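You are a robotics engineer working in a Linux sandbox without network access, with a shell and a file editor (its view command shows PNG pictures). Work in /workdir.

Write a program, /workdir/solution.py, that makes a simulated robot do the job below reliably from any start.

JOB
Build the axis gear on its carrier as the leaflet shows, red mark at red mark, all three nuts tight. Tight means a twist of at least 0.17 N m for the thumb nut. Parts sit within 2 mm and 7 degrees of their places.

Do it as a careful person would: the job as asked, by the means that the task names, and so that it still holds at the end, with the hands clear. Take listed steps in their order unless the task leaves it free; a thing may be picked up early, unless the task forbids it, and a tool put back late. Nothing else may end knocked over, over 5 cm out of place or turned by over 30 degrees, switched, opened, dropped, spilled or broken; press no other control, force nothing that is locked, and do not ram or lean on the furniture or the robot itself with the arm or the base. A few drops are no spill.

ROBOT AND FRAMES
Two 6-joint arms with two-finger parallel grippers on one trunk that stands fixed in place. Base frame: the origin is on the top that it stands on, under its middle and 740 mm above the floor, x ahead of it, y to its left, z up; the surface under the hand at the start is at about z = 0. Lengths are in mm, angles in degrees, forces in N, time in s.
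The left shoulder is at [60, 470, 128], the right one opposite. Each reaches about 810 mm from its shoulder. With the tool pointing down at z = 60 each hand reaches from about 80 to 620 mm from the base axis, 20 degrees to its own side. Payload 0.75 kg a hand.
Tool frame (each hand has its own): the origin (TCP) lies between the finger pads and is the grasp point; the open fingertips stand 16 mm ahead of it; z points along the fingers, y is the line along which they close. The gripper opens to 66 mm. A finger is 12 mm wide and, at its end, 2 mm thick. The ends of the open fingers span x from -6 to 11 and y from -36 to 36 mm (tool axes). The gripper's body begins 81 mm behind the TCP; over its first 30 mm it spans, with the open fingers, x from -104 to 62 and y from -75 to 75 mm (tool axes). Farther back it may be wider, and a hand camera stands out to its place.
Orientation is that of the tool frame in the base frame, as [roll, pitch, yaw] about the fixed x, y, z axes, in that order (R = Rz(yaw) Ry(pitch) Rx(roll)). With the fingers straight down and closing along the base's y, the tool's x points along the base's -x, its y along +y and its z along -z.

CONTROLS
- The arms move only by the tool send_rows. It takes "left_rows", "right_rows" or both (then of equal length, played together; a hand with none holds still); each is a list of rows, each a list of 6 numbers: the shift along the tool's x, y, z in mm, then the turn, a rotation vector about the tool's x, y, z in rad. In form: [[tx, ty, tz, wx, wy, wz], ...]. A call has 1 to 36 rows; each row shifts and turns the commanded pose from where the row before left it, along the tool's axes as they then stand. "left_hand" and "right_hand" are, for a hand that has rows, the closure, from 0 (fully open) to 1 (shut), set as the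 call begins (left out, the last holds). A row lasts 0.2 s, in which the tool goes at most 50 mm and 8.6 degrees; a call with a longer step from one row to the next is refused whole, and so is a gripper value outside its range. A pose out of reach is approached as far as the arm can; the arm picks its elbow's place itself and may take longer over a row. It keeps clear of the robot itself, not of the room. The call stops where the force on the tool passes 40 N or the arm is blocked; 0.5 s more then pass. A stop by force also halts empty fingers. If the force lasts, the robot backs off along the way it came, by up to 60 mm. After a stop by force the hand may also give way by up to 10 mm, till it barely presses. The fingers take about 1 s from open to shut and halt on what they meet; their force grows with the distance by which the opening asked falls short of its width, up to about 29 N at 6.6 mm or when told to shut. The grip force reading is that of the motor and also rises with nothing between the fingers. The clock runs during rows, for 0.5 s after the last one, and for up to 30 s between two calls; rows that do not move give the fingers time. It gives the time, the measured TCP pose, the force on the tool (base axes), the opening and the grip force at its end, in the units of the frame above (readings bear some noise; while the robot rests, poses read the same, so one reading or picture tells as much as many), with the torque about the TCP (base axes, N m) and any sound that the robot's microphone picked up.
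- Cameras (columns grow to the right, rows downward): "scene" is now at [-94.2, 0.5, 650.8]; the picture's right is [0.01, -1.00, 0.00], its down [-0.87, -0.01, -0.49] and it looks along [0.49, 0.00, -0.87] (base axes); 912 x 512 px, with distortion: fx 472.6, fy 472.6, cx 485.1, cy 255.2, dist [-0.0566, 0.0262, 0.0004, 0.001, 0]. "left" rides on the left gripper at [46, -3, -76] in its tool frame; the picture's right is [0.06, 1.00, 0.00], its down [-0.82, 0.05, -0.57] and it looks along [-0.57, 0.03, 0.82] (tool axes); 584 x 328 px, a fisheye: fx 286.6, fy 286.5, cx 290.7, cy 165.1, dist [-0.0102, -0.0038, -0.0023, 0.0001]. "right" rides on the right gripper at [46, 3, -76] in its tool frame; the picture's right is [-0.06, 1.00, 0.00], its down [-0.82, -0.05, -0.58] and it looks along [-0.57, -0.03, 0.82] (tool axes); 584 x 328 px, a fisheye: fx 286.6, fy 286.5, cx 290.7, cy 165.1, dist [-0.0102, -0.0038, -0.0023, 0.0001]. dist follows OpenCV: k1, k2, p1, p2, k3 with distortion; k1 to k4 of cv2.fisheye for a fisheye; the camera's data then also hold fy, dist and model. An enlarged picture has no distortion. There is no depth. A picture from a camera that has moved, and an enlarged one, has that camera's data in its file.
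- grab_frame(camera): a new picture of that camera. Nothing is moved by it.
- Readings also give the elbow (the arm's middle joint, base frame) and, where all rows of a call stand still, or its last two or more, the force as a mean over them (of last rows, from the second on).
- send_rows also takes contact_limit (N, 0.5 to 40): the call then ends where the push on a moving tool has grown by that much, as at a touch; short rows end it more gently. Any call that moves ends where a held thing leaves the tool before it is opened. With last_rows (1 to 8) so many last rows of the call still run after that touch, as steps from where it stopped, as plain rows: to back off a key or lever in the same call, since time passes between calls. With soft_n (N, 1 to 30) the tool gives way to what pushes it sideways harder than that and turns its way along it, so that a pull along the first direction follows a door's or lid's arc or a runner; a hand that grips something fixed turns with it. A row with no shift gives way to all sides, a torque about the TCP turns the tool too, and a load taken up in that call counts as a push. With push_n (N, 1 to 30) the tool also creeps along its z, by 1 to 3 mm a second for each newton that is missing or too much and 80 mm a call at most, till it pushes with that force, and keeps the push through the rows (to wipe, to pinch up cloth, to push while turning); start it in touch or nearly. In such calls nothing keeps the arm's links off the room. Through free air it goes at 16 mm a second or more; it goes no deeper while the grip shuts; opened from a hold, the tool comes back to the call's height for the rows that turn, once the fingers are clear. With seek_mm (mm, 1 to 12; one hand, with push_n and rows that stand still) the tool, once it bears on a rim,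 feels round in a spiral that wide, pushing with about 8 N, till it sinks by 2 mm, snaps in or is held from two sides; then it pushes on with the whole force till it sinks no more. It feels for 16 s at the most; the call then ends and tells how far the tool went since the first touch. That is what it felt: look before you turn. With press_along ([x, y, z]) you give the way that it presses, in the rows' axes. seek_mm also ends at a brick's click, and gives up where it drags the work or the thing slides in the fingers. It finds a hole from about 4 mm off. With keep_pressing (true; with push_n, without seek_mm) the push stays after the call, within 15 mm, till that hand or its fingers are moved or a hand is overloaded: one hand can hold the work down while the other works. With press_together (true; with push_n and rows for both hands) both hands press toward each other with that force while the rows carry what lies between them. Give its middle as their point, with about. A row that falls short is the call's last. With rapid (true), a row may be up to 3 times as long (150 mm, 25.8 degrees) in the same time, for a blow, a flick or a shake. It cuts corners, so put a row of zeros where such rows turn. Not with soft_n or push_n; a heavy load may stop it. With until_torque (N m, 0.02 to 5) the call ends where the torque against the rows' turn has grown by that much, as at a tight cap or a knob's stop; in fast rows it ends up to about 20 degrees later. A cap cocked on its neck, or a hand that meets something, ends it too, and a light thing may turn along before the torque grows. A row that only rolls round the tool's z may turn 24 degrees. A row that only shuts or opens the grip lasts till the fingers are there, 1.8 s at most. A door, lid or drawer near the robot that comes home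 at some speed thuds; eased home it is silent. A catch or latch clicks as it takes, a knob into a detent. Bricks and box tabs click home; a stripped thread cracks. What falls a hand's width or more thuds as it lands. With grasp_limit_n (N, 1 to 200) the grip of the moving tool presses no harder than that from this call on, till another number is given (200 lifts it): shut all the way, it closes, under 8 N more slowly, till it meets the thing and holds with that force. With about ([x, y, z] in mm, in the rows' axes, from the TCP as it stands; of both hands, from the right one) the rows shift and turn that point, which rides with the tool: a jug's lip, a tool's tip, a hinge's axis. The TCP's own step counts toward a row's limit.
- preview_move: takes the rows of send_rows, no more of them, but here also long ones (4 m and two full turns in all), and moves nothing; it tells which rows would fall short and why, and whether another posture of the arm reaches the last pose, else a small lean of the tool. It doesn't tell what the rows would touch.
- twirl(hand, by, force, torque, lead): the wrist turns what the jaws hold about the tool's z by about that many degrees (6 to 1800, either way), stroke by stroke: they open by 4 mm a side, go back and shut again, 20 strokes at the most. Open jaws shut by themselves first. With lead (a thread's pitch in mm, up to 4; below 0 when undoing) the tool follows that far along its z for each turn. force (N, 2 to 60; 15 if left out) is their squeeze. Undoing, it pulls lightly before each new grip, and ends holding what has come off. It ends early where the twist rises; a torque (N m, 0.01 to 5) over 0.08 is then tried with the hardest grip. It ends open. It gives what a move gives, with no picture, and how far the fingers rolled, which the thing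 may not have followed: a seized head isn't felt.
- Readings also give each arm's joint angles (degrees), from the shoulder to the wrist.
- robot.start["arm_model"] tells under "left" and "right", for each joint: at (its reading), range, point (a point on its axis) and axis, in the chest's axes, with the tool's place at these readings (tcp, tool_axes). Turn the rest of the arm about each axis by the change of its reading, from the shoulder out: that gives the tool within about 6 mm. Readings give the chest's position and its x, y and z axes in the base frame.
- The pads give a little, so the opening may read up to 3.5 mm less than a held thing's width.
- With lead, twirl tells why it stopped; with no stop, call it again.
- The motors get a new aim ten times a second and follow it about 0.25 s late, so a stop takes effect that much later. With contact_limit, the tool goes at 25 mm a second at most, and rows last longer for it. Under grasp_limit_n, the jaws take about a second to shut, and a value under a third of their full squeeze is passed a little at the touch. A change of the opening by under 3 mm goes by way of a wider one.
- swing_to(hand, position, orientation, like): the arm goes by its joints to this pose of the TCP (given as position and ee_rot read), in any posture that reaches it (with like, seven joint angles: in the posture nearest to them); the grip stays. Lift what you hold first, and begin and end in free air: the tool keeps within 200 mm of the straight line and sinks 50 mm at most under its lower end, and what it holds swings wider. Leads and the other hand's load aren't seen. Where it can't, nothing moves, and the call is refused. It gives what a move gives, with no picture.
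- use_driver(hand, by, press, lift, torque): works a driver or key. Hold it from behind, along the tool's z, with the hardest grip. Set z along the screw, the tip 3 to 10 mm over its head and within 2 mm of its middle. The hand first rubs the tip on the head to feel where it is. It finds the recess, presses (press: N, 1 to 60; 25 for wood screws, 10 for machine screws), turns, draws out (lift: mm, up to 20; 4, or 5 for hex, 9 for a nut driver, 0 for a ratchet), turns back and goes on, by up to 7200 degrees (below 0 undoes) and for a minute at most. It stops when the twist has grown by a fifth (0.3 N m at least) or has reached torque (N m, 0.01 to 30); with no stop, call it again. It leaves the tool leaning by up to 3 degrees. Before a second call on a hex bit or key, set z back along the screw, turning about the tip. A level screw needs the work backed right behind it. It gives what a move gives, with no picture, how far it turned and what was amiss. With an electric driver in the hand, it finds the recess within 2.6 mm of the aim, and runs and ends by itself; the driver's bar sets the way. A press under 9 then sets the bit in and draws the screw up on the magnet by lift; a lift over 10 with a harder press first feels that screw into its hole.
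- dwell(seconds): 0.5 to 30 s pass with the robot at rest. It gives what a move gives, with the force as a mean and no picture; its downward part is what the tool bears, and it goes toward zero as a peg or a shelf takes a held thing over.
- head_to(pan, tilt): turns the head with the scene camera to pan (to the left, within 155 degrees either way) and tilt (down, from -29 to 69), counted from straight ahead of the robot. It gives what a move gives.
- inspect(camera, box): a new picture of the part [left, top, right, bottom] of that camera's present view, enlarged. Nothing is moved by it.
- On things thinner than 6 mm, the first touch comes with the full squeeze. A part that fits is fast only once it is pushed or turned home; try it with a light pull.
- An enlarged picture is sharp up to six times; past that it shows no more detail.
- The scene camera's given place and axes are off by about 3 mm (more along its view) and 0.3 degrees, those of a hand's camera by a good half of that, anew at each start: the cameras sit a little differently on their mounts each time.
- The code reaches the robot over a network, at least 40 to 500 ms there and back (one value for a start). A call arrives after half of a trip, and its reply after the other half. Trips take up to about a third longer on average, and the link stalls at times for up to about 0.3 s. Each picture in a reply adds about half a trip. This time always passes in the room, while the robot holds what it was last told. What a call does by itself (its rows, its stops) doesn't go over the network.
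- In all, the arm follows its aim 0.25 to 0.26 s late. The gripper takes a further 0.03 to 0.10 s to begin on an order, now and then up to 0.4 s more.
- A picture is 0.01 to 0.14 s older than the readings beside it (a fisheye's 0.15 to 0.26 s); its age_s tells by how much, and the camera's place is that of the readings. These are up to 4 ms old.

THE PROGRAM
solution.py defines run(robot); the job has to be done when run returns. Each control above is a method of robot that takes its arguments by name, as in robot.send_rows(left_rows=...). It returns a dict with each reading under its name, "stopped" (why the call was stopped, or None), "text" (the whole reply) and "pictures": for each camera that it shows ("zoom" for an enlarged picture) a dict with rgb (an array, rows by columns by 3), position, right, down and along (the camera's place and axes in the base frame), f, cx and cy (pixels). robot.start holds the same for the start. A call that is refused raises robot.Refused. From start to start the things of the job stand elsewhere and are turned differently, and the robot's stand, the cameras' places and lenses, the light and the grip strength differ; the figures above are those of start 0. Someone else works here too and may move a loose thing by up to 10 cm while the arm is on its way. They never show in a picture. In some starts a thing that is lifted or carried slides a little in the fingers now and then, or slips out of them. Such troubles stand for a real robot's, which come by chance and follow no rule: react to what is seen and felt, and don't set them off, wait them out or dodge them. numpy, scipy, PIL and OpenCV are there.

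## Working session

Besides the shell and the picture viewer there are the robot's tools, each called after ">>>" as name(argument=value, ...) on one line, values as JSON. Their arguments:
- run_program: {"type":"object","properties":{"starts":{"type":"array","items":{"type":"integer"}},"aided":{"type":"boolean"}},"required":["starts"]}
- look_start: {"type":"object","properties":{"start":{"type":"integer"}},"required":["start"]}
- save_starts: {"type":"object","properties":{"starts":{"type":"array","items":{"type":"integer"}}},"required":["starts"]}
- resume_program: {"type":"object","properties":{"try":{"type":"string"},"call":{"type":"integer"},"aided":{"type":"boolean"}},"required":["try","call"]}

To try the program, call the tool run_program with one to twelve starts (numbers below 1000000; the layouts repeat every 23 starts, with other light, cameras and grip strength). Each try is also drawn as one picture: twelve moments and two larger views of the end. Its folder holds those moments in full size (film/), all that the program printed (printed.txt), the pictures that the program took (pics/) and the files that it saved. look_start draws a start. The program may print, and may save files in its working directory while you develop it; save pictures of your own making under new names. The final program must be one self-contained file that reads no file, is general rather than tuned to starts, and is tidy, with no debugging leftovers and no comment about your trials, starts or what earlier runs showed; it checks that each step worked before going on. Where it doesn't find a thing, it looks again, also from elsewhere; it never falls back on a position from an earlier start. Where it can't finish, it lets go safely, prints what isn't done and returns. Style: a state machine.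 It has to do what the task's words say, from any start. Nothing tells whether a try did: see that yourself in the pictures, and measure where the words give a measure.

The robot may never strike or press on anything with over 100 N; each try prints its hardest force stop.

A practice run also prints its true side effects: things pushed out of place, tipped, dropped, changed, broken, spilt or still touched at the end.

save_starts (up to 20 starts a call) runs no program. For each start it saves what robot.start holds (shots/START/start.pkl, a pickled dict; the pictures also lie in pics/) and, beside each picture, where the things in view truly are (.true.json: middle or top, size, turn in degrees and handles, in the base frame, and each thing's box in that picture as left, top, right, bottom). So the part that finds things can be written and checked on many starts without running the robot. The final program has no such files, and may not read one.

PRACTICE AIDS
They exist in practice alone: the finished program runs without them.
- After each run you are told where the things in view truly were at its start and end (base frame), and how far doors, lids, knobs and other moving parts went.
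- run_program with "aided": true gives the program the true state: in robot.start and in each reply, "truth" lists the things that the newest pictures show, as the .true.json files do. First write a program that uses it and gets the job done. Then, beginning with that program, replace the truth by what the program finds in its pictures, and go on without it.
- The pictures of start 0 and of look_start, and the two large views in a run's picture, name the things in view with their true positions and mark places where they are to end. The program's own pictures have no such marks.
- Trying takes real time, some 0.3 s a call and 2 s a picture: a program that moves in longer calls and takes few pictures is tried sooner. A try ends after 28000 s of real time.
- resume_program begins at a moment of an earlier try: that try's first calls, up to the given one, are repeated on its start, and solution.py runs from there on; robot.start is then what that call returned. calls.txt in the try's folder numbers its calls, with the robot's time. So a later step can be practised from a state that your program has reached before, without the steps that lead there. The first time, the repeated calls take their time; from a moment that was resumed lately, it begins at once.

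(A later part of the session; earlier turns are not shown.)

```bash
cd /workdir; cat src/f_arm.py
```

```text
# ---------------------------------------------------------------- arms

UPPER_ARM, FOREARM, HAND_LENGTH = float(np.hypot(300, 60)), 300.0, 200.0
KINK = bearing([300, 60])
JOINT_RANGE = np.array([[-170, -98, 24, -60, 15, -166], [170, 66, 170, 60, 120, 166]], float)
JAW = 66.0
DOWNWARD = np.diag([-1.0, 1.0, -1.0])
STILL = [0.0] * 6
PIVOT = np.array([4.0, 0.0, 0.0])
RUN_UP = np.array([0.85, 1.0, 1.0, -1.3, 1.2, 1.6])
SAG = np.array([[0, 0, 0], [0.03, -0.9, 0], [-0.75, 0.35, 0], [0, 0, 0.2], [0.2, -0.4, 0], [0, 0, 0]])
DRAG = np.array([0.22, 0.35, 0.48, 0.15, 0.2, 0.3])
DOUBT = 1.5


# Cross-sections of a finger: z, x from and to, and y from and to (outward from its pad).
FINGER = np.array([[15.5, -0.5, 9.7, 0, 2], [0, -5.5, 12, 0, 8], [-20, -13, 17, 1.5, 17], [-43, -22, 23, 4, 24],
                   [-55, -26, 28, 6, 27], [-72, -26, 28, 6, 27]])


def finger_section(z, side, opening, margin=0.0):
    """Corners, in the tool frame, of a finger's cross-section."""
    x0, x1, y0, y1 = (np.interp(-z, -FINGER[:, 0], FINGER[:, k]) + margin * (-1) ** k for k in (1, 2, 3, 4))
    return np.array([[x, side * (opening / 2 + y), z] for x, y in ((x0, y0), (x1, y0), (x1, y1), (x0, y1))])


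def tool_pose(place, yaw=0.0, lean=0.0):
    """Fingers down, the camera looking along yaw; lean swings the fingertips that way."""
    return frame(place, turn([0, 0, yaw]) @ turn([0, -lean, 0]) @ DOWNWARD)


def raised(T, height):
    return frame(T[:3, 3] + UP * height, T[:3, :3])


def lag(q, way):
    """How far the command must lie beyond joints q that arrive briskly from the given side."""
    reach = UPPER_ARM * np.sin(np.radians(q[1] + KINK)) + FOREARM * np.sin(np.radians(q[1] + q[2]))
    return SAG @ [1, reach / 500, q[3] / 30] + DRAG * way


class Arm:
    """One arm. Joint vectors are in the motors' readings; poses are true ones unless called read."""
    ERROR_SPREAD = np.array([0.7, 0.7, 0.7, 3, 3, 3, 6, 6, 4, 2, 2, 2, 0.25, 0.25, 0.25])

    def __init__(self, robot, side):
        self.robot, self.side = robot, side
        self.sign = 1 if side == 'right' else -1
        self.shoulder = SHOULDERS[side]
        self.errors = np.zeros(15)
        self.sightings = []
        self.take(robot.start)
        self.lens = robot.start['pictures'][side]
        self.mount = inv(self.read) @ View(self.lens).T
        self.closure, self.wall, self.habit = 0.0, np.inf, np.zeros(6)
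        self.lose_track()

    # kinematics

    def forward(self, q):
        s = self.sign
        base = turn([0, 0, s * q[0]])
        fore = base @ turn([0, q[1] + q[2], 0])
        hand = fore @ turn([0, 0, s * q[3]]) @ turn([0, q[4], 0]) @ turn([0, 0, s * q[5]])
        elbow = self.shoulder + base @ turn([0, q[1] + KINK, 0])[:, 2] * UPPER_ARM
        return frame(elbow + fore[:, 2] * FOREARM + hand[:, 2] * HAND_LENGTH, hand)

    def backward(self, T):
        """Joints of the elbow-up posture at T, or None."""
        wrist = T[:3, 3] - HAND_LENGTH * T[:3, 2] - self.shoulder
        cosine = (wrist @ wrist - UPPER_ARM ** 2 - FOREARM ** 2) / (2 * UPPER_ARM * FOREARM)
        if abs(cosine) > 1:
            return None
        bend = np.arccos(cosine)
        upper = bearing([wrist[2], norm(wrist[:2])]) - bearing([UPPER_ARM + FOREARM * cosine, FOREARM * np.sin(bend)])
        q = [bearing(wrist), upper - KINK, np.degrees(bend) + KINK]
        hand = (turn([0, 0, q[0]]) @ turn([0, q[1] + q[2], 0])).T @ T[:3, :3]
        q += [bearing(hand[:, 2]), np.degrees(np.arccos(hand[2, 2])), bearing([-hand[2, 0], hand[2, 1]])]
        return np.array(q) * [self.sign, 1, 1, self.sign, 1, self.sign]

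    def pose_at(self, q, errors=None):
        errors = self.errors if errors is None else errors
        return frame(errors[6:9]) @ self.forward(q + errors[:6])

    def camera_at(self, q, errors=None):
        errors = self.errors if errors is None else errors
        return nudge(self.pose_at(q, errors) @ self.mount, errors[9:])

    def joints_for(self, T, roll=None):
        """Joints that bring the tool to T (or to its place and axis, with this roll); None if out of range."""
        q = self.backward(frame(-self.errors[6:9]) @ T)
        if q is None:
            return None
        q -= self.errors[:6]
        q[5] = wrap(q[5]) if roll is None else roll
        return q if self.allows(q) else None

    def allows(self, q):
        """Whether the joints are in range and the elbow keeps off the wall at this arm's side."""
        elbow = abs(self.shoulder[1]) - UPPER_ARM * np.sin(np.radians(q[1] + KINK)) * np.sin(np.radians(q[0]))
        return elbow < self.wall - 55 and ((q >= JOINT_RANGE[0]) & (q <= JOINT_RANGE[1])).all()

    @property
    def pose(self):
        return self.pose_at(self.q)

    # readings

    def take(self, reply):
        side = self.side
        self.reply, self.width, self.push = reply, reply[side + '_grip_width'], reply[side + '_contact_force'][2]
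        axes = Rotation.from_euler('xyz', reply[side + '_ee_rot'], degrees=True).as_matrix()
        self.read = frame(reply[side + '_position'], axes)
        q = np.delete(reply[side + '_joint angles'], 2)
        T = self.forward(q)
        J = np.stack([step_between(T, self.forward(q + d)) / 0.01 for d in np.eye(6) * 0.01], 1)
        self.q = q + np.linalg.solve(J.T @ J + np.eye(6), J.T @ step_between(T, self.read))

    def look(self, place, radius):
        """A picture of the hand camera once the arm is at rest, enlarged to a ball of that radius."""
        self.take(self.robot.dwell(seconds=0.5))
        lens = View(self.lens)
        lens.T = self.camera_at(self.q)
        view = View(self.robot.inspect(camera=self.side, box=lens.box(place, radius))['pictures']['zoom'])
        view.q, view.offset = self.q, inv(self.forward(self.q) @ self.mount) @ view.T
        view.T = self.camera_at(view.q) @ view.offset
        for side in (-1, 1):
            for levels in ((16.5, 0), (0, -20), (-20, -43), (-43, -55, -62)):
                view.cover(carry(self.pose, np.vstack([finger_section(z, side, self.width, 0.8) for z in levels])))
        return view

    def calibrate(self, view, seen, base):
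        """Improves the arm's errors by a view that shows the base, whose pose is known, at the pose seen."""
        self.sightings.append((view.q, view.offset @ inv(view.T) @ seen))

        def misfit(errors):
            steps = [step_between(base, self.camera_at(q, errors) @ T) for q, T in self.sightings[-24:]]
            return np.r_[np.ravel(steps / np.array([0.5, 0.5, 0.7, 0.2, 0.2, 0.2])), errors / self.ERROR_SPREAD]
        self.errors = least_squares(misfit, self.errors, loss='soft_l1', f_scale=2.0, max_nfev=12).x

    # moves

    def solve(self, T, roll=None):
        q = self.joints_for(T, roll)
        if q is None:
            raise Trouble('a pose is out of reach')
        return q

    def line(self, start, goal, stride):
        """Joint vectors along the straight line from one to another, with a shorter first and last step."""
        A, B = self.pose_at(start), self.pose_at(goal)
        swing = max(norm(step_between(A, B)[3:]), np.abs(goal - start)[[0, 5]].max())
        steps = max(norm(B[:3, 3] - A[:3, 3]) / stride, swing / min(stride / 2.5, 18))
        shares = np.r_[0.5, np.ones(int(steps)), 0.5] if steps > 0.6 else np.ones(1)
        path = []
        for k in np.cumsum(shares)[:-1] / shares.sum():
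            z = unit(A[:3, 2] * (1 - k) + B[:3, 2] * k)
            y = unit(np.cross(z, [1, 0, 0]))
            T = frame(A[:3, 3] * (1 - k) + B[:3, 3] * k, np.c_[np.cross(y, z), y, z])
            between = start * (1 - k) + goal * k
            q = self.joints_for(T, between[5])
            path.append(between if q is None else q)
        return path + [goal]

    def path(self, poses, stride, start=None):
        """Joint vectors through the poses in straight lines, with a pause at each corner."""
        path = [self.aim if start is None else start]
        for q in map(self.solve, poses):
            if np.abs(q - path[-1]).max() > 0.01:
                path += path[1:][-1:] + self.line(path[-1], q, stride)
        return path[1:] or path

    def swoop(self, goal, rise, stride, beyond=0.0):
        """A path from rise above the goal down through it, on which each joint always arrives from the same side."""
        heights = np.linspace(rise, -beyond, max(3, int((rise + beyond) / stride) + 1) + 1)
        down, bottom = np.array([self.solve(raised(goal, height)) for height in heights]), self.solve(goal)
        idle = np.abs(bottom - down[0]) < 0.6
        down[:, idle] = bottom[idle]
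        here = self.pose_at(self.aim)
        short = goal[2, 3] + rise - here[2, 3]
        up = self.path([raised(here, short)], 25.0) if short > 3 else []
        return up + [down[0] - idle * RUN_UP * k for k in (1, 1, 0.67, 0.33)] + list(down)

    def stroke(self, pivot, roll, stride, hop=0.0):
        """A path on which the upright hand rolls about its pads, clockwise to that angle, as they go to the pivot."""
        count = int(abs(self.sign * roll - self.aim[5]) / stride) + 1
        start, path = carry(self.pose_at(self.aim), PIVOT), []
        for k in np.arange(1, count + 1) / count:
            place = start * (1 - k) + pivot * k + UP * hop * min(1, 4 * k, 4 * (1 - k))
            centred = self.solve(tool_pose(place), self.aim[5] * (1 - k) + self.sign * roll * k)
            path.append(self.solve(self.pose_at(centred) @ frame(-PIVOT), centred[5]))
        return path

    def rows(self, path):
        """Rows that lead the joints along the path, each commanded ahead by its lag."""
        rows = []
        for q in path:
            self.way = np.where(np.abs(q - self.aim) > 0.04, np.sign(q - self.aim), self.way)
            self.aim = q
            goal = self.forward(q + lag(q, self.way) + self.trim)
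            step = step_between(self.command, goal)
            for left in range(int(max(norm(step[:3]) / 120, norm(step[3:]) / 24)) + 1, 0, -1):
                step = step_between(self.command, goal) / left
                rows.append([*map(float, step[:3]), *map(float, np.radians(step[3:]))])
                self.command = nudge(self.command, step)
        return rows

    def open_to(self, opening):
        """Sets the opening that the next call begins with."""
        self.closure = float(np.clip(1 - opening / JAW, 0, 1))

    def play(self, rows, **options):
        """Plays the rows. Tells whether nothing stopped them."""
        for first in range(0, len(rows), 36):
            orders = {self.side + '_rows': rows[first:first + 36], self.side + '_hand': self.closure}
            self.take(self.robot.send_rows(**orders, **options))
            if self.reply['stopped'] or 'out of reach' in self.reply['text']:
                self.lose_track()
                return False
        return True

    def follow(self, path, **options):
        self.parked = False
        rows = self.rows(path)
        long = any(norm(np.array(row[:3])) > 49 or norm(np.array(row[3:])) > 0.147 for row in rows)
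        return self.play(rows, rapid=bool(long), **options)

    def go(self, path):
        if not self.follow(path):
            raise Trouble(f'the {self.side} arm was stopped: {self.reply["stopped"]}')

    def grip(self, opening):
        self.open_to(opening)
        self.play([STILL])

    def lose_track(self):
        """Guesses the command from where the arm stands, after a call that left it unknown."""
        self.way, self.on_track, self.parked = np.zeros(6), False, False
        self.aim = np.clip(self.q, JOINT_RANGE[0] + 1, JOINT_RANGE[1] - 1)
        self.command = self.forward(self.q + lag(self.q, self.way))
        self.forget()

    def regain_track(self):
        """Makes the command known again by naming a pose outright. The hand must be in free air."""
        T = self.forward(self.aim + lag(self.aim, self.way))
        angles = Rotation.from_matrix(T[:3, :3]).as_euler('xyz', degrees=True)
        self.take(self.robot.swing_to(hand=self.side, position=T[:3, 3].tolist(), orientation=angles.tolist(),
                                      like=np.insert(self.aim, 2, 0).tolist()))
        self.command, self.on_track = T, True

    def miss(self, point):
        """How far a point of the tool has come to rest from its aim."""
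        return carry(self.pose, point) - carry(self.pose_at(self.aim), point)

    def forget(self, doubt=DOUBT):
        """Drops the trim, which holds for one place only; doubt is how far the next miss counts against its scatter."""
        self.trim, self.doubt = self.habit, doubt

    def mend(self):
        """Takes what the joints fell short of their aim into the next command, and a share of it into all later ones."""
        short, gain = self.aim - self.q, self.doubt / (self.doubt + 1)
        if self.doubt == DOUBT:
            self.habit = self.habit + 0.3 * np.clip(short, -1, 1)
        self.trim, self.doubt = self.trim + gain * short, gain + 0.15
```

```bash
cd /workdir; cat src/g_plan.py
```

```text
# ---------------------------------------------------------------- grips and ways

TIP = FINGER[0, 0]
PAD = np.array([4.5, 0, TIP - 5])
CRUISE = 64.0
PALM = np.vstack([level(grid(28, 73, 15) + [-2, 0], -69), level(grid(10, 22, 12) + [52, 0], -65),
                  level(grid(35, 45, 18) + [-69, 0], -81), level(resample(rectangle(90, 76) + [-15, 0], 20)[0], -105)]
                 + [level(circle(55, count=16), z) for z in (-150, -200, -240)])


@functools.lru_cache(None)
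def hand_points(opening):
    """Points on the outside of the hand, in the tool frame."""
    sections = [finger_section(z, side, opening) for z in (TIP, 10, 4, -3, -10, -18, -27, -36, -46, -57) for side in (-1, 1)]
    return np.vstack([PALM] + sections + [level(resample(section[:, :2], 7, 4)[0], section[0, 2]) for section in sections])


def clearance(points, posts, far=30.0):
    """The least distance of the points from the posts."""
    low, high = points.min(0) - far, points.max(0) + far
    posts = posts[((posts[:, :2] + posts[:, 2:3] > low[:2]) & (posts[:, :2] - posts[:, 2:3] < high[:2])).all(1)
                  & (posts[:, 3] > low[2])]
    points = points[points[:, 2] < posts[:, 3].max(initial=-far) + far]
    beside = norm(points[:, None, :2] - posts[:, :2]) - posts[:, 2]
    above = points[:, 2:] - posts[:, 3]
    return np.where((beside > 0) & (above > 0), np.hypot(beside, above), np.maximum(beside, above)).min(initial=far)


class Grip:
    """A way to hold a part: the tool's pose T in the part's frame, with the fingertips depth below its top."""

    def __init__(self, kind, width, opening, depth, point=MIDDLE, yaw=0, lean=0, pad=4.5):
        self.width, self.opening, self.lean, self.depth = width, opening, lean, depth
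        T = tool_pose(MIDDLE, yaw, lean)
        tips = carry(T, finger_section(TIP, 1, 0))[:, 2].min()
        self.T = frame(np.r_[(point - carry(T, [pad, 0, TIP - depth / 2]))[:2], kind.height - depth - tips], T[:3, :3])


LEANS = (0, -10, 10, -20, 20, -30, 30)
STEEP_LEANS = (-25, -33, -41, 42, 50)
GRIPS = {
    RING: [Grip(RING, 5, 14, 9.5, heading(a) * 65, a + side, lean)
           for a in range(0, 360, 20) for side in (-90, 90) for lean in LEANS[:5]],
    SLEEVE: [Grip(SLEEVE, 13.9, 25, 14, lean=lean, pad=4) for lean in LEANS],
    PIN: [Grip(PIN, 11.9, 23, 15, lean=lean, pad=4) for lean in LEANS],
    COVER: [Grip(COVER, 22, 34, 12, yaw=yaw, lean=lean) for yaw in range(0, 120, 20) for lean in LEANS],
    NUT: [Grip(NUT, 21.8, 33, 10, lean=lean, pad=4) for lean in LEANS],
    **{cam: [Grip(cam, 25.6, 37, 7.5, yaw=yaw, lean=lean) for yaw in range(0, 360, 30) for lean in LEANS]
       for cam in (GOLD_CAM, BLACK_CAM)},
    **{disc: [Grip(disc, 31, 42, 7.5, heading(0) * 14, yaw, lean) for yaw in (0, 180) for lean in LEANS[:5]]
       for disc in (BLUE_DISC, RED_DISC)},
    **{kind: [Grip(kind, width, width + 13, depth, heading(0) * along, 180 * (lean > 0), lean) for lean in STEEP_LEANS]
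       + [Grip(kind, width, width + 13, depth, heading(0) * along, yaw, lean) for yaw in (0, 180) for lean in LEANS[:5]]
       for kind, width, depth, along in ((LYING_SLEEVE, 13.9, 12, 6), (LYING_PIN, 11.9, 10.5, 9), (LYING_NUT, 21.8, 18, 8))},
    INVERTED_NUT: [Grip(INVERTED_NUT, 13.9, 30, 13, lean=lean) for lean in STEEP_LEANS + LEANS[:3]]}

# Heights over the base of a part's underside: where it first meets something, and where it is let go.
ENTRY = {RING: BOSS_Z, GOLD_CAM: SHAFT_Z, BLACK_CAM: SHAFT_Z, BLUE_DISC: BOSS_Z + 10, RED_DISC: BOSS_Z + 20,
         SLEEVE: STUD_Z, PIN: BOSS_Z + 20, COVER: STUD_Z, NUT: STUD_Z}
LET_GO = {RING: SEAT_Z, GOLD_CAM: 59, BLACK_CAM: 59, BLUE_DISC: BOSS_Z, RED_DISC: BOSS_Z + 10,
          SLEEVE: BOSS_Z + 5, PIN: SEAT_Z + 6, COVER: COVER_Z, NUT: STUD_Z - 4}


def turns(kind):
    """The turns about its axis that leave a part the same."""
    return [frame(yaw=a) for a in np.arange(0, 360, 360 if kind is RING else kind.period or 15)]


def awkwardness(arm, T, opening, posts, top, wanted):
    """What speaks against bringing the tool down to T from the height top: infinite if it cannot be done."""
    if abs(T[2, 1]) > 0.2 or T[2, 2] > -0.3:
        return np.inf
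    q, above = arm.joints_for(T), arm.joints_for(raised(T, max(top - T[2, 3], 25)))
    if q is None or above is None or abs(q[5]) > 158:
        return np.inf
    room = min(clearance(carry(T, hand_points(opening)), posts), carry(T, PALM)[:, 2].min() - 4)
    if room < 1:
        return np.inf
    return 16 * max(0, 1 - room / wanted) ** 2 + (max(0, 55 - above[2]) / 15) ** 2 + (q[3] / 25) ** 2 + (q[5] / 200) ** 2


class Plan:
    """One carry of a part: by which arm and grip, with which turn of it, and to which pose.

    A relay ends on the table, where the part is then the thing rest.
    """

    def __init__(self, arm, part, grip, taking, goal, cost, rest=None):
        self.arm, self.part, self.grip, self.taking = arm, part, grip, taking
        self.goal, self.cost, self.rest = goal, cost, rest


def cheapest(plans):
    return min((plan for plan in plans if plan and plan.cost < np.inf), key=lambda plan: plan.cost, default=None)


def best_pose(arm, grip, poses, opening, posts, top, wanted):
    """The least awkward of the part's poses for that grip, with its cost."""
    return min(((awkwardness(arm, T @ grip.T, opening, posts, top, wanted), T) for T in poses), key=lambda option: option[0])


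def pickups(room, arms, part):
    """Every arm and grip that can take the part, with the cost and the turn, the cheapest first."""
    posts, found = room.posts(part), []
    poses = [part.T @ turned for turned in turns(part.kind)]
    for arm in arms:
        for grip in GRIPS[part.kind]:
            cost, T = best_pose(arm, grip, poses, grip.opening, posts, part.place[2] + 70, 8)
            if cost < np.inf:
                cost += (grip.lean / 20) ** 2 + 4 * room.mishaps.count((arm, grip))
                found.append((cost, arm, grip, inv(part.T) @ T))
    return sorted(found, key=lambda way: way[0])


def plan_fitting(room, part, seat, ways):
    """The best carry of the part straight to its seat, or None."""
    kind, posts, plans = part.kind, room.posts(part), []
    poses = [raised(seat, LET_GO[kind] - seat[2, 3]) @ turned for turned in turns(kind)]
    for cost, arm, grip, taking in ways:
        if not (kind is NUT and grip.lean):
            more, T = best_pose(arm, grip, poses, grip.width + 5, posts, 105 + grip.T[2, 3], 5)
            reach = norm(seat[:2, 3] - arm.shoulder[:2])
            more += (grip.lean / 15) ** 2 + (reach / 400) ** 2 + (kind is NUT) * (max(0, reach - 530) / 8) ** 2
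            plans.append(Plan(arm, part, grip, taking, raised(T, seat[2, 3] - T[2, 3]), cost + more))
    return cheapest(plans)


def plan_relay(room, arms, part, seat, ways, state):
    """The best carry of the part to a free spot, where it rests in that state and the work can go on; or None."""
    kind, posts = part.kind, room.posts(part)
    fitter = min(arms, key=lambda arm: norm(seat[:3, 3] - arm.shoulder))
    places = level(grid(150, 330, 20) + [270, 0])
    free = np.array([(norm(posts[:, :2] - place[:2]) - posts[:, 2]).min() for place in places]) - state.radius
    rolls = turns(kind) if state is kind else turns(kind.part)
    plans = []
    for cost, arm, grip, taking in ways[:6]:
        strain = sum((np.maximum(norm(places - other.shoulder) - 430, 0) / 60) ** 2 for other in (arm, fitter))
        merit = strain + (np.maximum(45 - free, 0) / 12) ** 2 + np.where(free < 12, np.inf, 0)
        for _ in range(8 if kind in FALLEN else 3):
            k = merit.argmin()
            outward = bearing(places[k] - arm.shoulder)
            for yaw in range(0, 360 if state is RING else int(state.period), 45) or [0]:
                rest = Thing(state, frame(places[k], yaw=outward + yaw))
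                poses = [rest.T @ (turned if state is kind else state.pose @ turned @ inv(kind.pose)) for turned in rolls]
                more, T = best_pose(arm, grip, poses, grip.opening, posts, 70, 8)
                more += merit[k] + (state in FALLEN) * (wrap(yaw) / 40) ** 2
                plans.append(Plan(arm, part, grip, taking, T, cost + more, rest))
            merit[norm(places - places[k]) < 50] = np.inf
    done = []
    for plan in sorted((plan for plan in plans if plan.cost < np.inf), key=lambda plan: plan.cost)[:12]:
        with room.moved(part, plan.rest):
            onward = plan_carry(room, arms, plan.rest, seat, detour=state is not kind)
        if onward:
            plan.cost += 4 + onward.cost
            done.append(plan)
        if len(done) == (1 if state in FALLEN else 3):
            break
    return cheapest(done)


def plan_carry(room, arms, part, seat, detour=True):
    """The best next carry of the part, or None. A detour only brings it to a handier place."""
    kind, ways = part.kind, pickups(room, arms, part)
    if kind in FALLEN:
        plan = plan_relay(room, arms, part, seat, [way for way in ways if way[2].lean in STEEP_LEANS], kind.righted)
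    else:
        plan = plan_fitting(room, part, seat, ways)
    if detour and (plan is None or (plan.cost > 14 and kind not in FALLEN)):
        return cheapest([plan, plan_relay(room, arms, part, seat, ways, kind)])
    return plan


def reachable_height(arm, T, height):
    """T raised to that height, or as near to it as the arm reaches."""
    for rise in np.arange(height - T[2, 3], 0, -10):
        if arm.joints_for(raised(T, rise)) is not None:
            return raised(T, rise)
    return T


def clear_of_pole(T):
    return frame(unit(T[:3, 3] * [1, 1, 0]) * max(0, 160 - norm(T[:2, 3]))) @ T


def route(arm, start, goal, points, posts):
    """Poses that lead the hand, whose outside the points are, up, across and down to the goal."""
    best = (2.0, None)
    hub = tool_pose([290, -170 * arm.sign, 0], 50 * arm.sign)
    floors = [max(T[2, 3], T[2, 3] + CRUISE - carry(T, points)[:, 2].min()) for T in (start, goal)]
    rises = sorted(((a, b) for a in (0, 25, 50, 90, 140) for b in (0, 25, 50, 90, 140)), key=sum)
    for vias in ([], [hub]):
        for rise in rises:
            first, last = (reachable_height(arm, T, floor + more) for T, floor, more in zip((start, goal), floors, rise))
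            poses = [first, clear_of_pole(first), *(raised(T, max(floors) + max(rise)) for T in vias), clear_of_pole(last), last]
            corners = [arm.joints_for(T) for T in poses]
            if any(q is None for q in corners):
                continue
            room = 14.0
            for q in (q for a, b in zip(corners, corners[1:]) for q in arm.line(a, b, 25.0)):
                room = min(room, clearance(carry(arm.pose_at(q), points), posts, 14.0) * arm.allows(q))
                if room < best[0] + 1:
                    break
            else:
                best = room, poses + [goal]
                if room >= 13:
                    return best[1]
    if best[1] is None:
        raise Trouble('no free way leads there')
    return best[1]


def free_rise(T, points, posts, least):
    """How far above T the hand is free to sway."""
    low = posts[posts[:, 3] < 150]
    return next(rise for rise in np.arange(least, least + 300, 4) if clearance(carry(raised(T, rise), points), low, 9.0) > 8)
```

```bash
cd /workdir; cat src/c_parts.py src/d_pictures.py
```

```text
# ---------------------------------------------------------------- parts
# Each part's frame lies under its middle and has the base's axes when it is in place; the red marks are at -x.

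MIDDLE = np.zeros(3)
STUDS = [heading(a) * 28 for a in (0, 120, 240)]
DISC_HOLES = [heading(a) * 28 for a in range(0, 360, 60)]
PIN_HOLES = [heading(k * 360 / 7 - 90) * 52 for k in range(7)]
THROW = 3.0
SEAT_Z, BOSS_Z, COVER_Z, NUT_Z, SHAFT_Z, STUD_Z = 17.0, 31.2, 65.7, 71.3, 77.0, 81.0


def grid(half_x, half_y, spacing):
    x, y = (np.linspace(-half, half, int(2 * half / spacing) + 2) for half in (half_x, half_y))
    return np.stack(np.meshgrid(x, y), -1).reshape(-1, 2)


def base_shape():
    s = Shape(3.0)
    s.block(rectangle(80, 80), 0, 6)
    s.edge(circle(68), SEAT_Z)
    s.slab(circle(68), 6, SEAT_Z)
    s.edge(circle(41), BOSS_Z - 1.5)
    s.edge(circle(39.5), BOSS_Z)
    s.slab(circle(41), SEAT_Z, BOSS_Z - 1.2)
    for corner in rectangle(68, 68):
        s.edge(circle(4.15, corner), 9.5)
    s.spacing = 1.5
    for stud in STUDS:
        s.edge(circle(3, stud), STUD_Z)
        s.column(circle(4, stud), BOSS_Z, STUD_Z - 1)
    s.edge(dee(5.9, 4.0), SHAFT_Z)
    s.column(dee(6, 4.1), BOSS_Z, SHAFT_Z)
    s.post(grid(68, 68, 18), 14, 9.5)
    s.post(MIDDLE, 68, SEAT_Z)
    s.post(MIDDLE, 41, BOSS_Z)
    s.post(MIDDLE, 6, SHAFT_Z)
    s.post(STUDS, 4, STUD_Z)
    return s


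def tray_shape():
    s = Shape(3.0)
    s.block(rectangle(65, 110), 0, 14.5)
    s.post(grid(54, 99, 16), 13, 14.5)
    return s


def leaflet_shape():
    s = Shape(6.0)
    s.edge(rectangle(148.5, 207.5) + [148.5, 0], 0)
    return s


def ring_shape():
    s = Shape(2.5)
    holes = [circle(6.35, place) for place in PIN_HOLES]
    s.block(circle(67.45), 0, 25, [circle(62.5)])
    s.edge(circle(41.3), 14)
    s.edge(circle(41.3), 0)
    s.slab(circle(64), 0, 14, [circle(41.3)] + holes)
    s.spacing = 1.5
    for hole in holes:
        s.edge(hole, 14)
    s.post(MIDDLE, 67.5, 14)
    s.post(circle(65, count=80), 2.8, 25)
    return s


def cam_shape(side):
    s = Shape(1.0)
    hole = dee(6.4, 4.35, (0, -side * THROW))
    s.block(circle(12.8), 0, 9.8, [hole])
    s.edge(hole, 0)
    s.post(MIDDLE, 12.8, 10)
    return s


def disc_shape(side):
    t = np.linspace(0, 2 * np.pi, 360, endpoint=False)
    track = 52.8 * np.exp(1j * t) - side * 2.9 * np.exp(7j * t)
    normal = 52.8 * np.exp(1j * t) - 7 * side * 2.9 * np.exp(7j * t)
    outline = track - 7.45 * normal / np.abs(normal)
    s = Shape(2.0)
    s.block(np.c_[outline.real, outline.imag], 0, 10, [circle(13.35)] + [circle(10.4, place) for place in DISC_HOLES])
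    s.post(MIDDLE, 43, 10)
    s.post([heading(a + 15 + 15 * side) * 30 for a in range(0, 360, 60)], 18.5, 10)
    return s


def rod_shape(radius, length, chamfer, bore=(), lying=False):
    s = Shape(0.8)
    end = [(radius, chamfer), (radius - chamfer, 0), *bore]
    for r, inward in end:
        s.edge(circle(r), length - inward)
    for r, inward in end if lying else end[:1]:
        s.edge(circle(r), inward + 0.1)
    s.column(circle(radius), chamfer, length - chamfer)
    s.post(MIDDLE, radius, length)
    return s


def sleeve_shape(lying=False):
    return rod_shape(6.94, 34, 1.0, [(4.95, 0), (4.28, 0.7)], lying)


def pin_shape(lying=False):
    return rod_shape(5.94, 48, 1.5, [], lying)


def cover_shape():
    s = Shape(1.5)
    outline = cv2.convexHull(np.vstack([circle(10.8, stud) for stud in STUDS]).astype(np.float32))[:, 0]
    s.block(outline.astype(float), 0.3, 5.4, [circle(5.0, stud) for stud in STUDS])
    s.edge(circle(10.4), 21)
    s.edge(circle(7.3), 21)
    s.column(circle(11), 6, 20.3)
    s.post(MIDDLE, 25, 6)
    s.post(STUDS + [0.6 * stud for stud in STUDS], 12, 6)
    s.post(MIDDLE, 11, 21)
    return s


def nut_shape():
    s = Shape(1.0)
    s.block(circle(10.9), 16.4, 27.5)
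    s.edge(circle(5.1), 28)
    s.edge(circle(6.95), 0.3)
    s.edge(circle(5.0), 0.3)
    s.column(circle(6.95), 0.3, 16.8)
    s.post(MIDDLE, 11, 28)
    return s


class Kind:
    """A sort of part. Its colour shows on the face (radius, height); it looks the same every period degrees."""

    def __init__(self, name, shape, colour, face, period=0.0):
        self.name, self.shape, self.colour, self.period = name, shape, colour, period
        self.face = np.c_[circle(face[0], count=12), np.full(12, face[1])]
        self.radius, self.height = norm(shape.points[:, :2]).max(), shape.points[:, 2].max()
        self.body = [(shape, np.eye(4))]
        self.part, self.righted, self.pose = self, self, np.eye(4)


class Fallen(Kind):
    """A part that lies on its side or stands on its head; one carry can bring it to the state righted."""

    def __init__(self, state, righted, shape, pose, face, period):
        part = righted.part
        super().__init__(f'{state} {part.name}', Tipped(shape, pose), part.colour, face, period)
        self.part, self.righted, self.pose = part, righted, pose


def on_its_side(kind):
    return frame([-kind.height / 2, 0, kind.radius], turn([0, 90, 0]))


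BASE = Kind('base', base_shape(), 'black', (55, SEAT_Z), 360)
TRAY = Kind('tray', tray_shape(), 'grey', (40, 14.5), 180)
LEAFLET = Kind('leaflet', leaflet_shape(), 'grey', (1, 0), 360)
RING = Kind('ring', ring_shape(), 'grey', (44, 14), 360 / 7)
GOLD_CAM = Kind('gold cam', cam_shape(-1), 'gold', (11.3, 9.8), 360)
BLACK_CAM = Kind('black cam', cam_shape(1), 'black', (11.3, 9.8), 360)
BLUE_DISC = Kind('blue disc', disc_shape(-1), 'blue', (15.5, 10), 60)
RED_DISC = Kind('red disc', disc_shape(1), 'red', (15.5, 10), 60)
SLEEVE = Kind('sleeve', sleeve_shape(), 'gold', (5.6, 34))
PIN = Kind('pin', pin_shape(), 'grey', (2.8, 48))
COVER = Kind('cover', cover_shape(), 'green', (9, 21), 120)
NUT = Kind('thumb nut', nut_shape(), 'black', (8, 28))
LYING_SLEEVE = Fallen('lying', SLEEVE, sleeve_shape(True), on_its_side(SLEEVE), (3, 13), 180)
LYING_PIN = Fallen('lying', PIN, pin_shape(True), on_its_side(PIN), (2, 11), 180)
LYING_NUT = Fallen('lying', NUT, NUT.shape, on_its_side(NUT), (3, 17), 360)
INVERTED_NUT = Fallen('inverted', LYING_NUT, NUT.shape, frame(UP * NUT.height, turn([0, 180, 0])), (8, 12), 0)
FALLEN = [LYING_SLEEVE, LYING_PIN, LYING_NUT, INVERTED_NUT]

# The leaflet's steps: each part with its seat in the base's frame.
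STEPS = ([(RING, UP * SEAT_Z),
          (GOLD_CAM, [0, -THROW, BOSS_Z]), (BLUE_DISC, [0, -THROW, BOSS_Z]),
          (BLACK_CAM, [0, THROW, BOSS_Z + 10]), (RED_DISC, [0, THROW, BOSS_Z + 10])]
         + [(SLEEVE, stud + UP * BOSS_Z) for stud in STUDS]
         + [(PIN, hole + UP * SEAT_Z) for hole in PIN_HOLES]
         + [(COVER, UP * COVER_Z)]
         + [(NUT, stud + UP * NUT_Z) for stud in STUDS])
# ---------------------------------------------------------------- pictures

EDGE = 3.0


class View:
    """A picture with its lens and the pose (T) that its camera is taken to have."""

    def __init__(self, picture):
        self.rgb = np.ascontiguousarray(picture['rgb'])
        self.tone = np.sqrt(self.rgb.astype(np.float32) + 6) * 16
        self.size = np.array(self.rgb.shape[1::-1])
        self.focal = np.array([picture['f'], picture.get('fy', picture['f'])], float)
        self.centre = np.array([picture['cx'], picture['cy']], float)
        self.model, self.dist = picture.get('model'), picture.get('dist')
        axes = np.array([picture['right'], picture['down'], picture['along']], float).T
        self.T = frame(picture['position'], Rotation.from_matrix(axes).as_matrix())
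        self.covered, self.grains = np.zeros(self.rgb.shape[:2], np.uint8), {}

    def project(self, points):
        p = carry(inv(self.T), points)
        if self.model == 'fisheye':
            r = np.maximum(norm(p[..., :2]), 1e-9)
            a = np.arctan2(r, p[..., 2])
            xy = p[..., :2] * (a * np.polyval(np.r_[self.dist[::-1], 1], a * a) / r)[..., None]
        else:
            xy = p[..., :2] / np.maximum(p[..., 2:], 1e-3)
            if self.model is not None:
                k1, k2, p1, p2, k3 = self.dist
                x, y = xy[..., 0], xy[..., 1]
                r = x * x + y * y
                xy = np.stack([x * k + 2 * p1 * x * y + p2 * (r + 2 * x * x),
                               y * k + p1 * (r + 2 * y * y) + 2 * p2 * x * y], -1)
        return xy * self.focal + self.centre

    def cover(self, points):
        """Blanks the hull of these points out of the picture."""
        hull = cv2.convexHull(np.clip(self.project(points), -3000, 3000).astype(np.int32))
        cv2.fillConvexPoly(self.covered, hull, 255)

    def inside(self, pixels, margin=3):
        ok = ((pixels > margin) & (pixels < self.size - 1 - margin)).all(-1)
        ok &= self.sample(pixels, self.covered) == 0
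        if self.model == 'fisheye':
            ok &= norm((pixels - self.centre) / self.focal) < 0.98
        return ok

    def box(self, place, radius, aspect=1.0):
        """The box to enlarge so as to see a ball of that radius."""
        half = np.clip(radius * self.focal[0] / norm(place - self.T[:3, 3]), 24, self.size[1] / 2) * np.array([aspect, 1])
        middle = np.clip(self.project(np.asarray(place, float)), half, self.size - half)
        return [float(v) for v in np.r_[middle - half, middle + half]]

    def sample(self, pixels, image=None):
        image = self.tone if image is None else image
        count = pixels.size // 2
        rows = np.zeros((count // 1024 + 1, 1024, 2), np.float32)
        rows.reshape(-1, 2)[:count] = pixels.reshape(-1, 2)
        out = cv2.remap(image, rows, None, cv2.INTER_LINEAR, borderMode=cv2.BORDER_REPLICATE)
        return out.reshape(-1, *image.shape[2:])[:count].reshape(pixels.shape[:-1] + image.shape[2:])

    def visible_edges(self, bodies, T, others=(), anywhere=False):
        """Edge points and directions, in the frame T, of bodies (shape, pose in T) that nothing hides."""
        placed = [(shape, T @ pose) for shape, pose in bodies]
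        eye = self.T[:3, 3]
        points, tangents = [], []
        for shape, pose in placed:
            p, t = shape.edges(carry(inv(pose), eye))
            points.append(carry(pose, p))
            tangents.append(t @ pose[:3, :3].T)
        points, tangents = np.vstack(points), np.vstack(tangents)
        keep = np.flatnonzero(self.inside(self.project(points)) | anywhere)
        for shape, pose in placed + list(others):
            back = inv(pose)
            keep = keep[~shape.hides(carry(back, points[keep]), carry(back, eye))]
        return carry(inv(T), points[keep]), tangents[keep] @ T[:3, :3]

    def across(self, points, tangents):
        """Pixels of edge points and the picture's directions along and across them."""
        pixels = self.project(points)
        along = unit(self.project(points + 0.05 * tangents) - pixels)
        return pixels, along, along[..., ::-1] * [1, -1]

    def profiles(self, points, tangents, reach):
        """Edge strength on a line across each edge point, for whole pixels from -reach to reach."""
        pixels, along, normal = self.across(points, tangents)
        s = np.arange(-reach - 2, reach + 3)
        grid = (pixels[:, None, None] + normal[:, None, None] * s[:, None, None]
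                + along[:, None, None] * np.array([-2, -1, 0, 1, 2])[:, None])
        line = self.sample(grid).mean(2)
        slope = (2 * (line[:, 3:-1] - line[:, 1:-3]) + line[:, 4:] - line[:, :-4]) / 8
        return pixels, normal, norm(slope)

    def grain(self, blur):
        """For each pixel, how clearly an edge runs by and which way (as the doubled angle of its normal)."""
        sigma = round(max(0.7, 0.4 * blur) * 3) / 3
        if sigma not in self.grains:
            smooth = cv2.GaussianBlur(self.tone, (0, 0), sigma)
            gx, gy = (cv2.Sobel(smooth, cv2.CV_32F, *order) * (max(1.0, sigma) / 8) for order in ((1, 0), (0, 1)))
            xx, yy, xy = (cv2.transform(v, np.ones((1, 3))) for v in (gx * gx, gy * gy, gx * gy))
            field = np.dstack([xx - yy, 2 * xy]) / (xx + yy + EDGE ** 2)[..., None]
            self.grains[sigma] = cv2.GaussianBlur(field, (0, 0), sigma)
        return self.grains[sigma]


def spots(reach, cell):
    """Level shifts on a grid within the reach."""
    line = np.arange(-(reach // cell), reach // cell + 1) * cell
    shifts = np.stack(np.meshgrid(line, line, [0.0]), -1).reshape(-1, 3)
    return shifts[norm(shifts) <= reach]


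def spun(T, yaws):
    """T turned about the upright by each of the yaws."""
    return [frame(T[:3, 3], turn(UP * yaw) @ T[:3, :3]) for yaw in yaws]


def sweep(view, bodies, poses, shifts, cell, others=(), count=1, apart=6.0):
    """The best of the poses, each tried at all the shifts, with their scores."""
    field = view.grain(cell * view.focal[0] / norm(poses[0][:3, 3] + shifts.mean(0) - view.T[:3, 3]))
    scores = np.zeros((len(poses), len(shifts)))
    for pose, score in zip(poses, scores):
        points, tangents = view.visible_edges(bodies, frame(shifts.mean(0)) @ pose, others, anywhere=True)
        stride = len(points) // 160 + 1
        points, tangents = carry(pose, points[::stride]), tangents[::stride] @ pose[:3, :3].T
        for first in range(0, len(shifts) * (len(points) > 0), 4000):
            pixels, _, normal = view.across(points + shifts[first:first + 4000, None], tangents)
            a, b = np.moveaxis(view.sample(pixels, field), -1, 0)
            x, y = np.moveaxis(normal, -1, 0)
            score[first:first + 4000] = ((a * (x * x - y * y) + b * 2 * x * y) * view.inside(pixels)).mean(1)
    best, found = scores.max(0), []
    while len(found) < count and best.max() > 0:
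        k = best.argmax()
        found.append((best[k], frame(shifts[k]) @ poses[scores[:, k].argmax()]))
        best[norm(shifts - shifts[k]) < apart] = 0
    return found


def nearest_edges(strength, width):
    """For each profile the offset and the clearness of its best peak near the middle."""
    reach = strength.shape[1] // 2
    a, b, c = strength[:, :-2], strength[:, 1:-1], strength[:, 2:]
    s = np.arange(1 - reach, reach)
    clear = b * b / (b * b + EDGE ** 2) * ((b >= a) & (b > c))
    best = (clear * b ** 0.3 * np.exp(-0.5 * (s / width[:, None]) ** 2)).argmax(1)
    k = np.arange(len(best))
    a, b, c = a[k, best], b[k, best], c[k, best]
    return s[best] + np.clip(0.5 * (a - c) / np.minimum(a - 2 * b + c, -1e-6), -0.5, 0.5), clear[k, best]


class Fit:
    """The pose T of some bodies that lays their edges on those of the views."""

    def __init__(self, views, bodies, start, spread, others=(), widths=(2.0, 1.0, 0.5, 0.25), prior=None):
        T, prior = start, start if prior is None else prior
        hold = np.diag(1 / np.maximum(np.asarray(spread, float), 1e-3) ** 2)
        self.T, self.share, self.count, self.info = T, 0.0, 0, hold
        for width in widths:
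            seen = [(view, *view.visible_edges(bodies, T, others)) for view in views]
            seen = [item for item in seen if len(item[1]) > 3]
            if not seen:
                return
            for _ in range(3):
                J, r, clear, tolerance = map(np.concatenate, zip(*(self.match(*item, T, width) for item in seen)))
                step, offset = np.zeros(6), step_between(prior, T)
                for _ in range(4):
                    agree = clear / (1 + ((r - J @ step) / tolerance) ** 2) ** 2
                    w = agree / (2 * tolerance) ** 2
                    self.info = J.T @ (J * w[:, None]) + hold
                    step = np.linalg.solve(self.info, J.T @ (w * r) - hold @ offset)
                T = nudge(T, step)
        self.T, self.share, self.count = T, float(agree.mean()), len(agree)

    @staticmethod
    def match(view, points, tangents, T, width):
        world = carry(T, points)
        scale = view.focal[0] / norm(world - view.T[:3, 3])
        width = np.maximum(width * scale, 1.0)
        pixels, normal, strength = view.profiles(world, tangents @ T[:3, :3].T, int(2 * width.max()) + 2)
        offset, clear = nearest_edges(strength, width)
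        J = np.stack([((view.project(carry(nudge(T, d), points)) - pixels) * normal).sum(1) / 0.01
                      for d in np.eye(6) * 0.01], 1)
        return J, offset, clear, width * 0.8


def best_fit(view, kind, poses, shifts, spread, others):
    """The best fit of a part, begun from the first of the poses, which is the likeliest, and from those that a sweep finds."""
    spread = np.array(spread) * [1, 1, 1, 1, 1, bool(kind.period)]
    starts = poses[:1] + [T for _, T in sweep(view, kind.body, poses, shifts, 1, others, count=3, apart=3)]
    fits = [Fit([view], kind.body, T, spread, others, (1.5, 0.7, 0.3, 0.2)) for T in starts]
    return max(fits, key=lambda fit: fit.share - 0.007 * norm(fit.T[:3, 3] - poses[0][:3, 3]))
```

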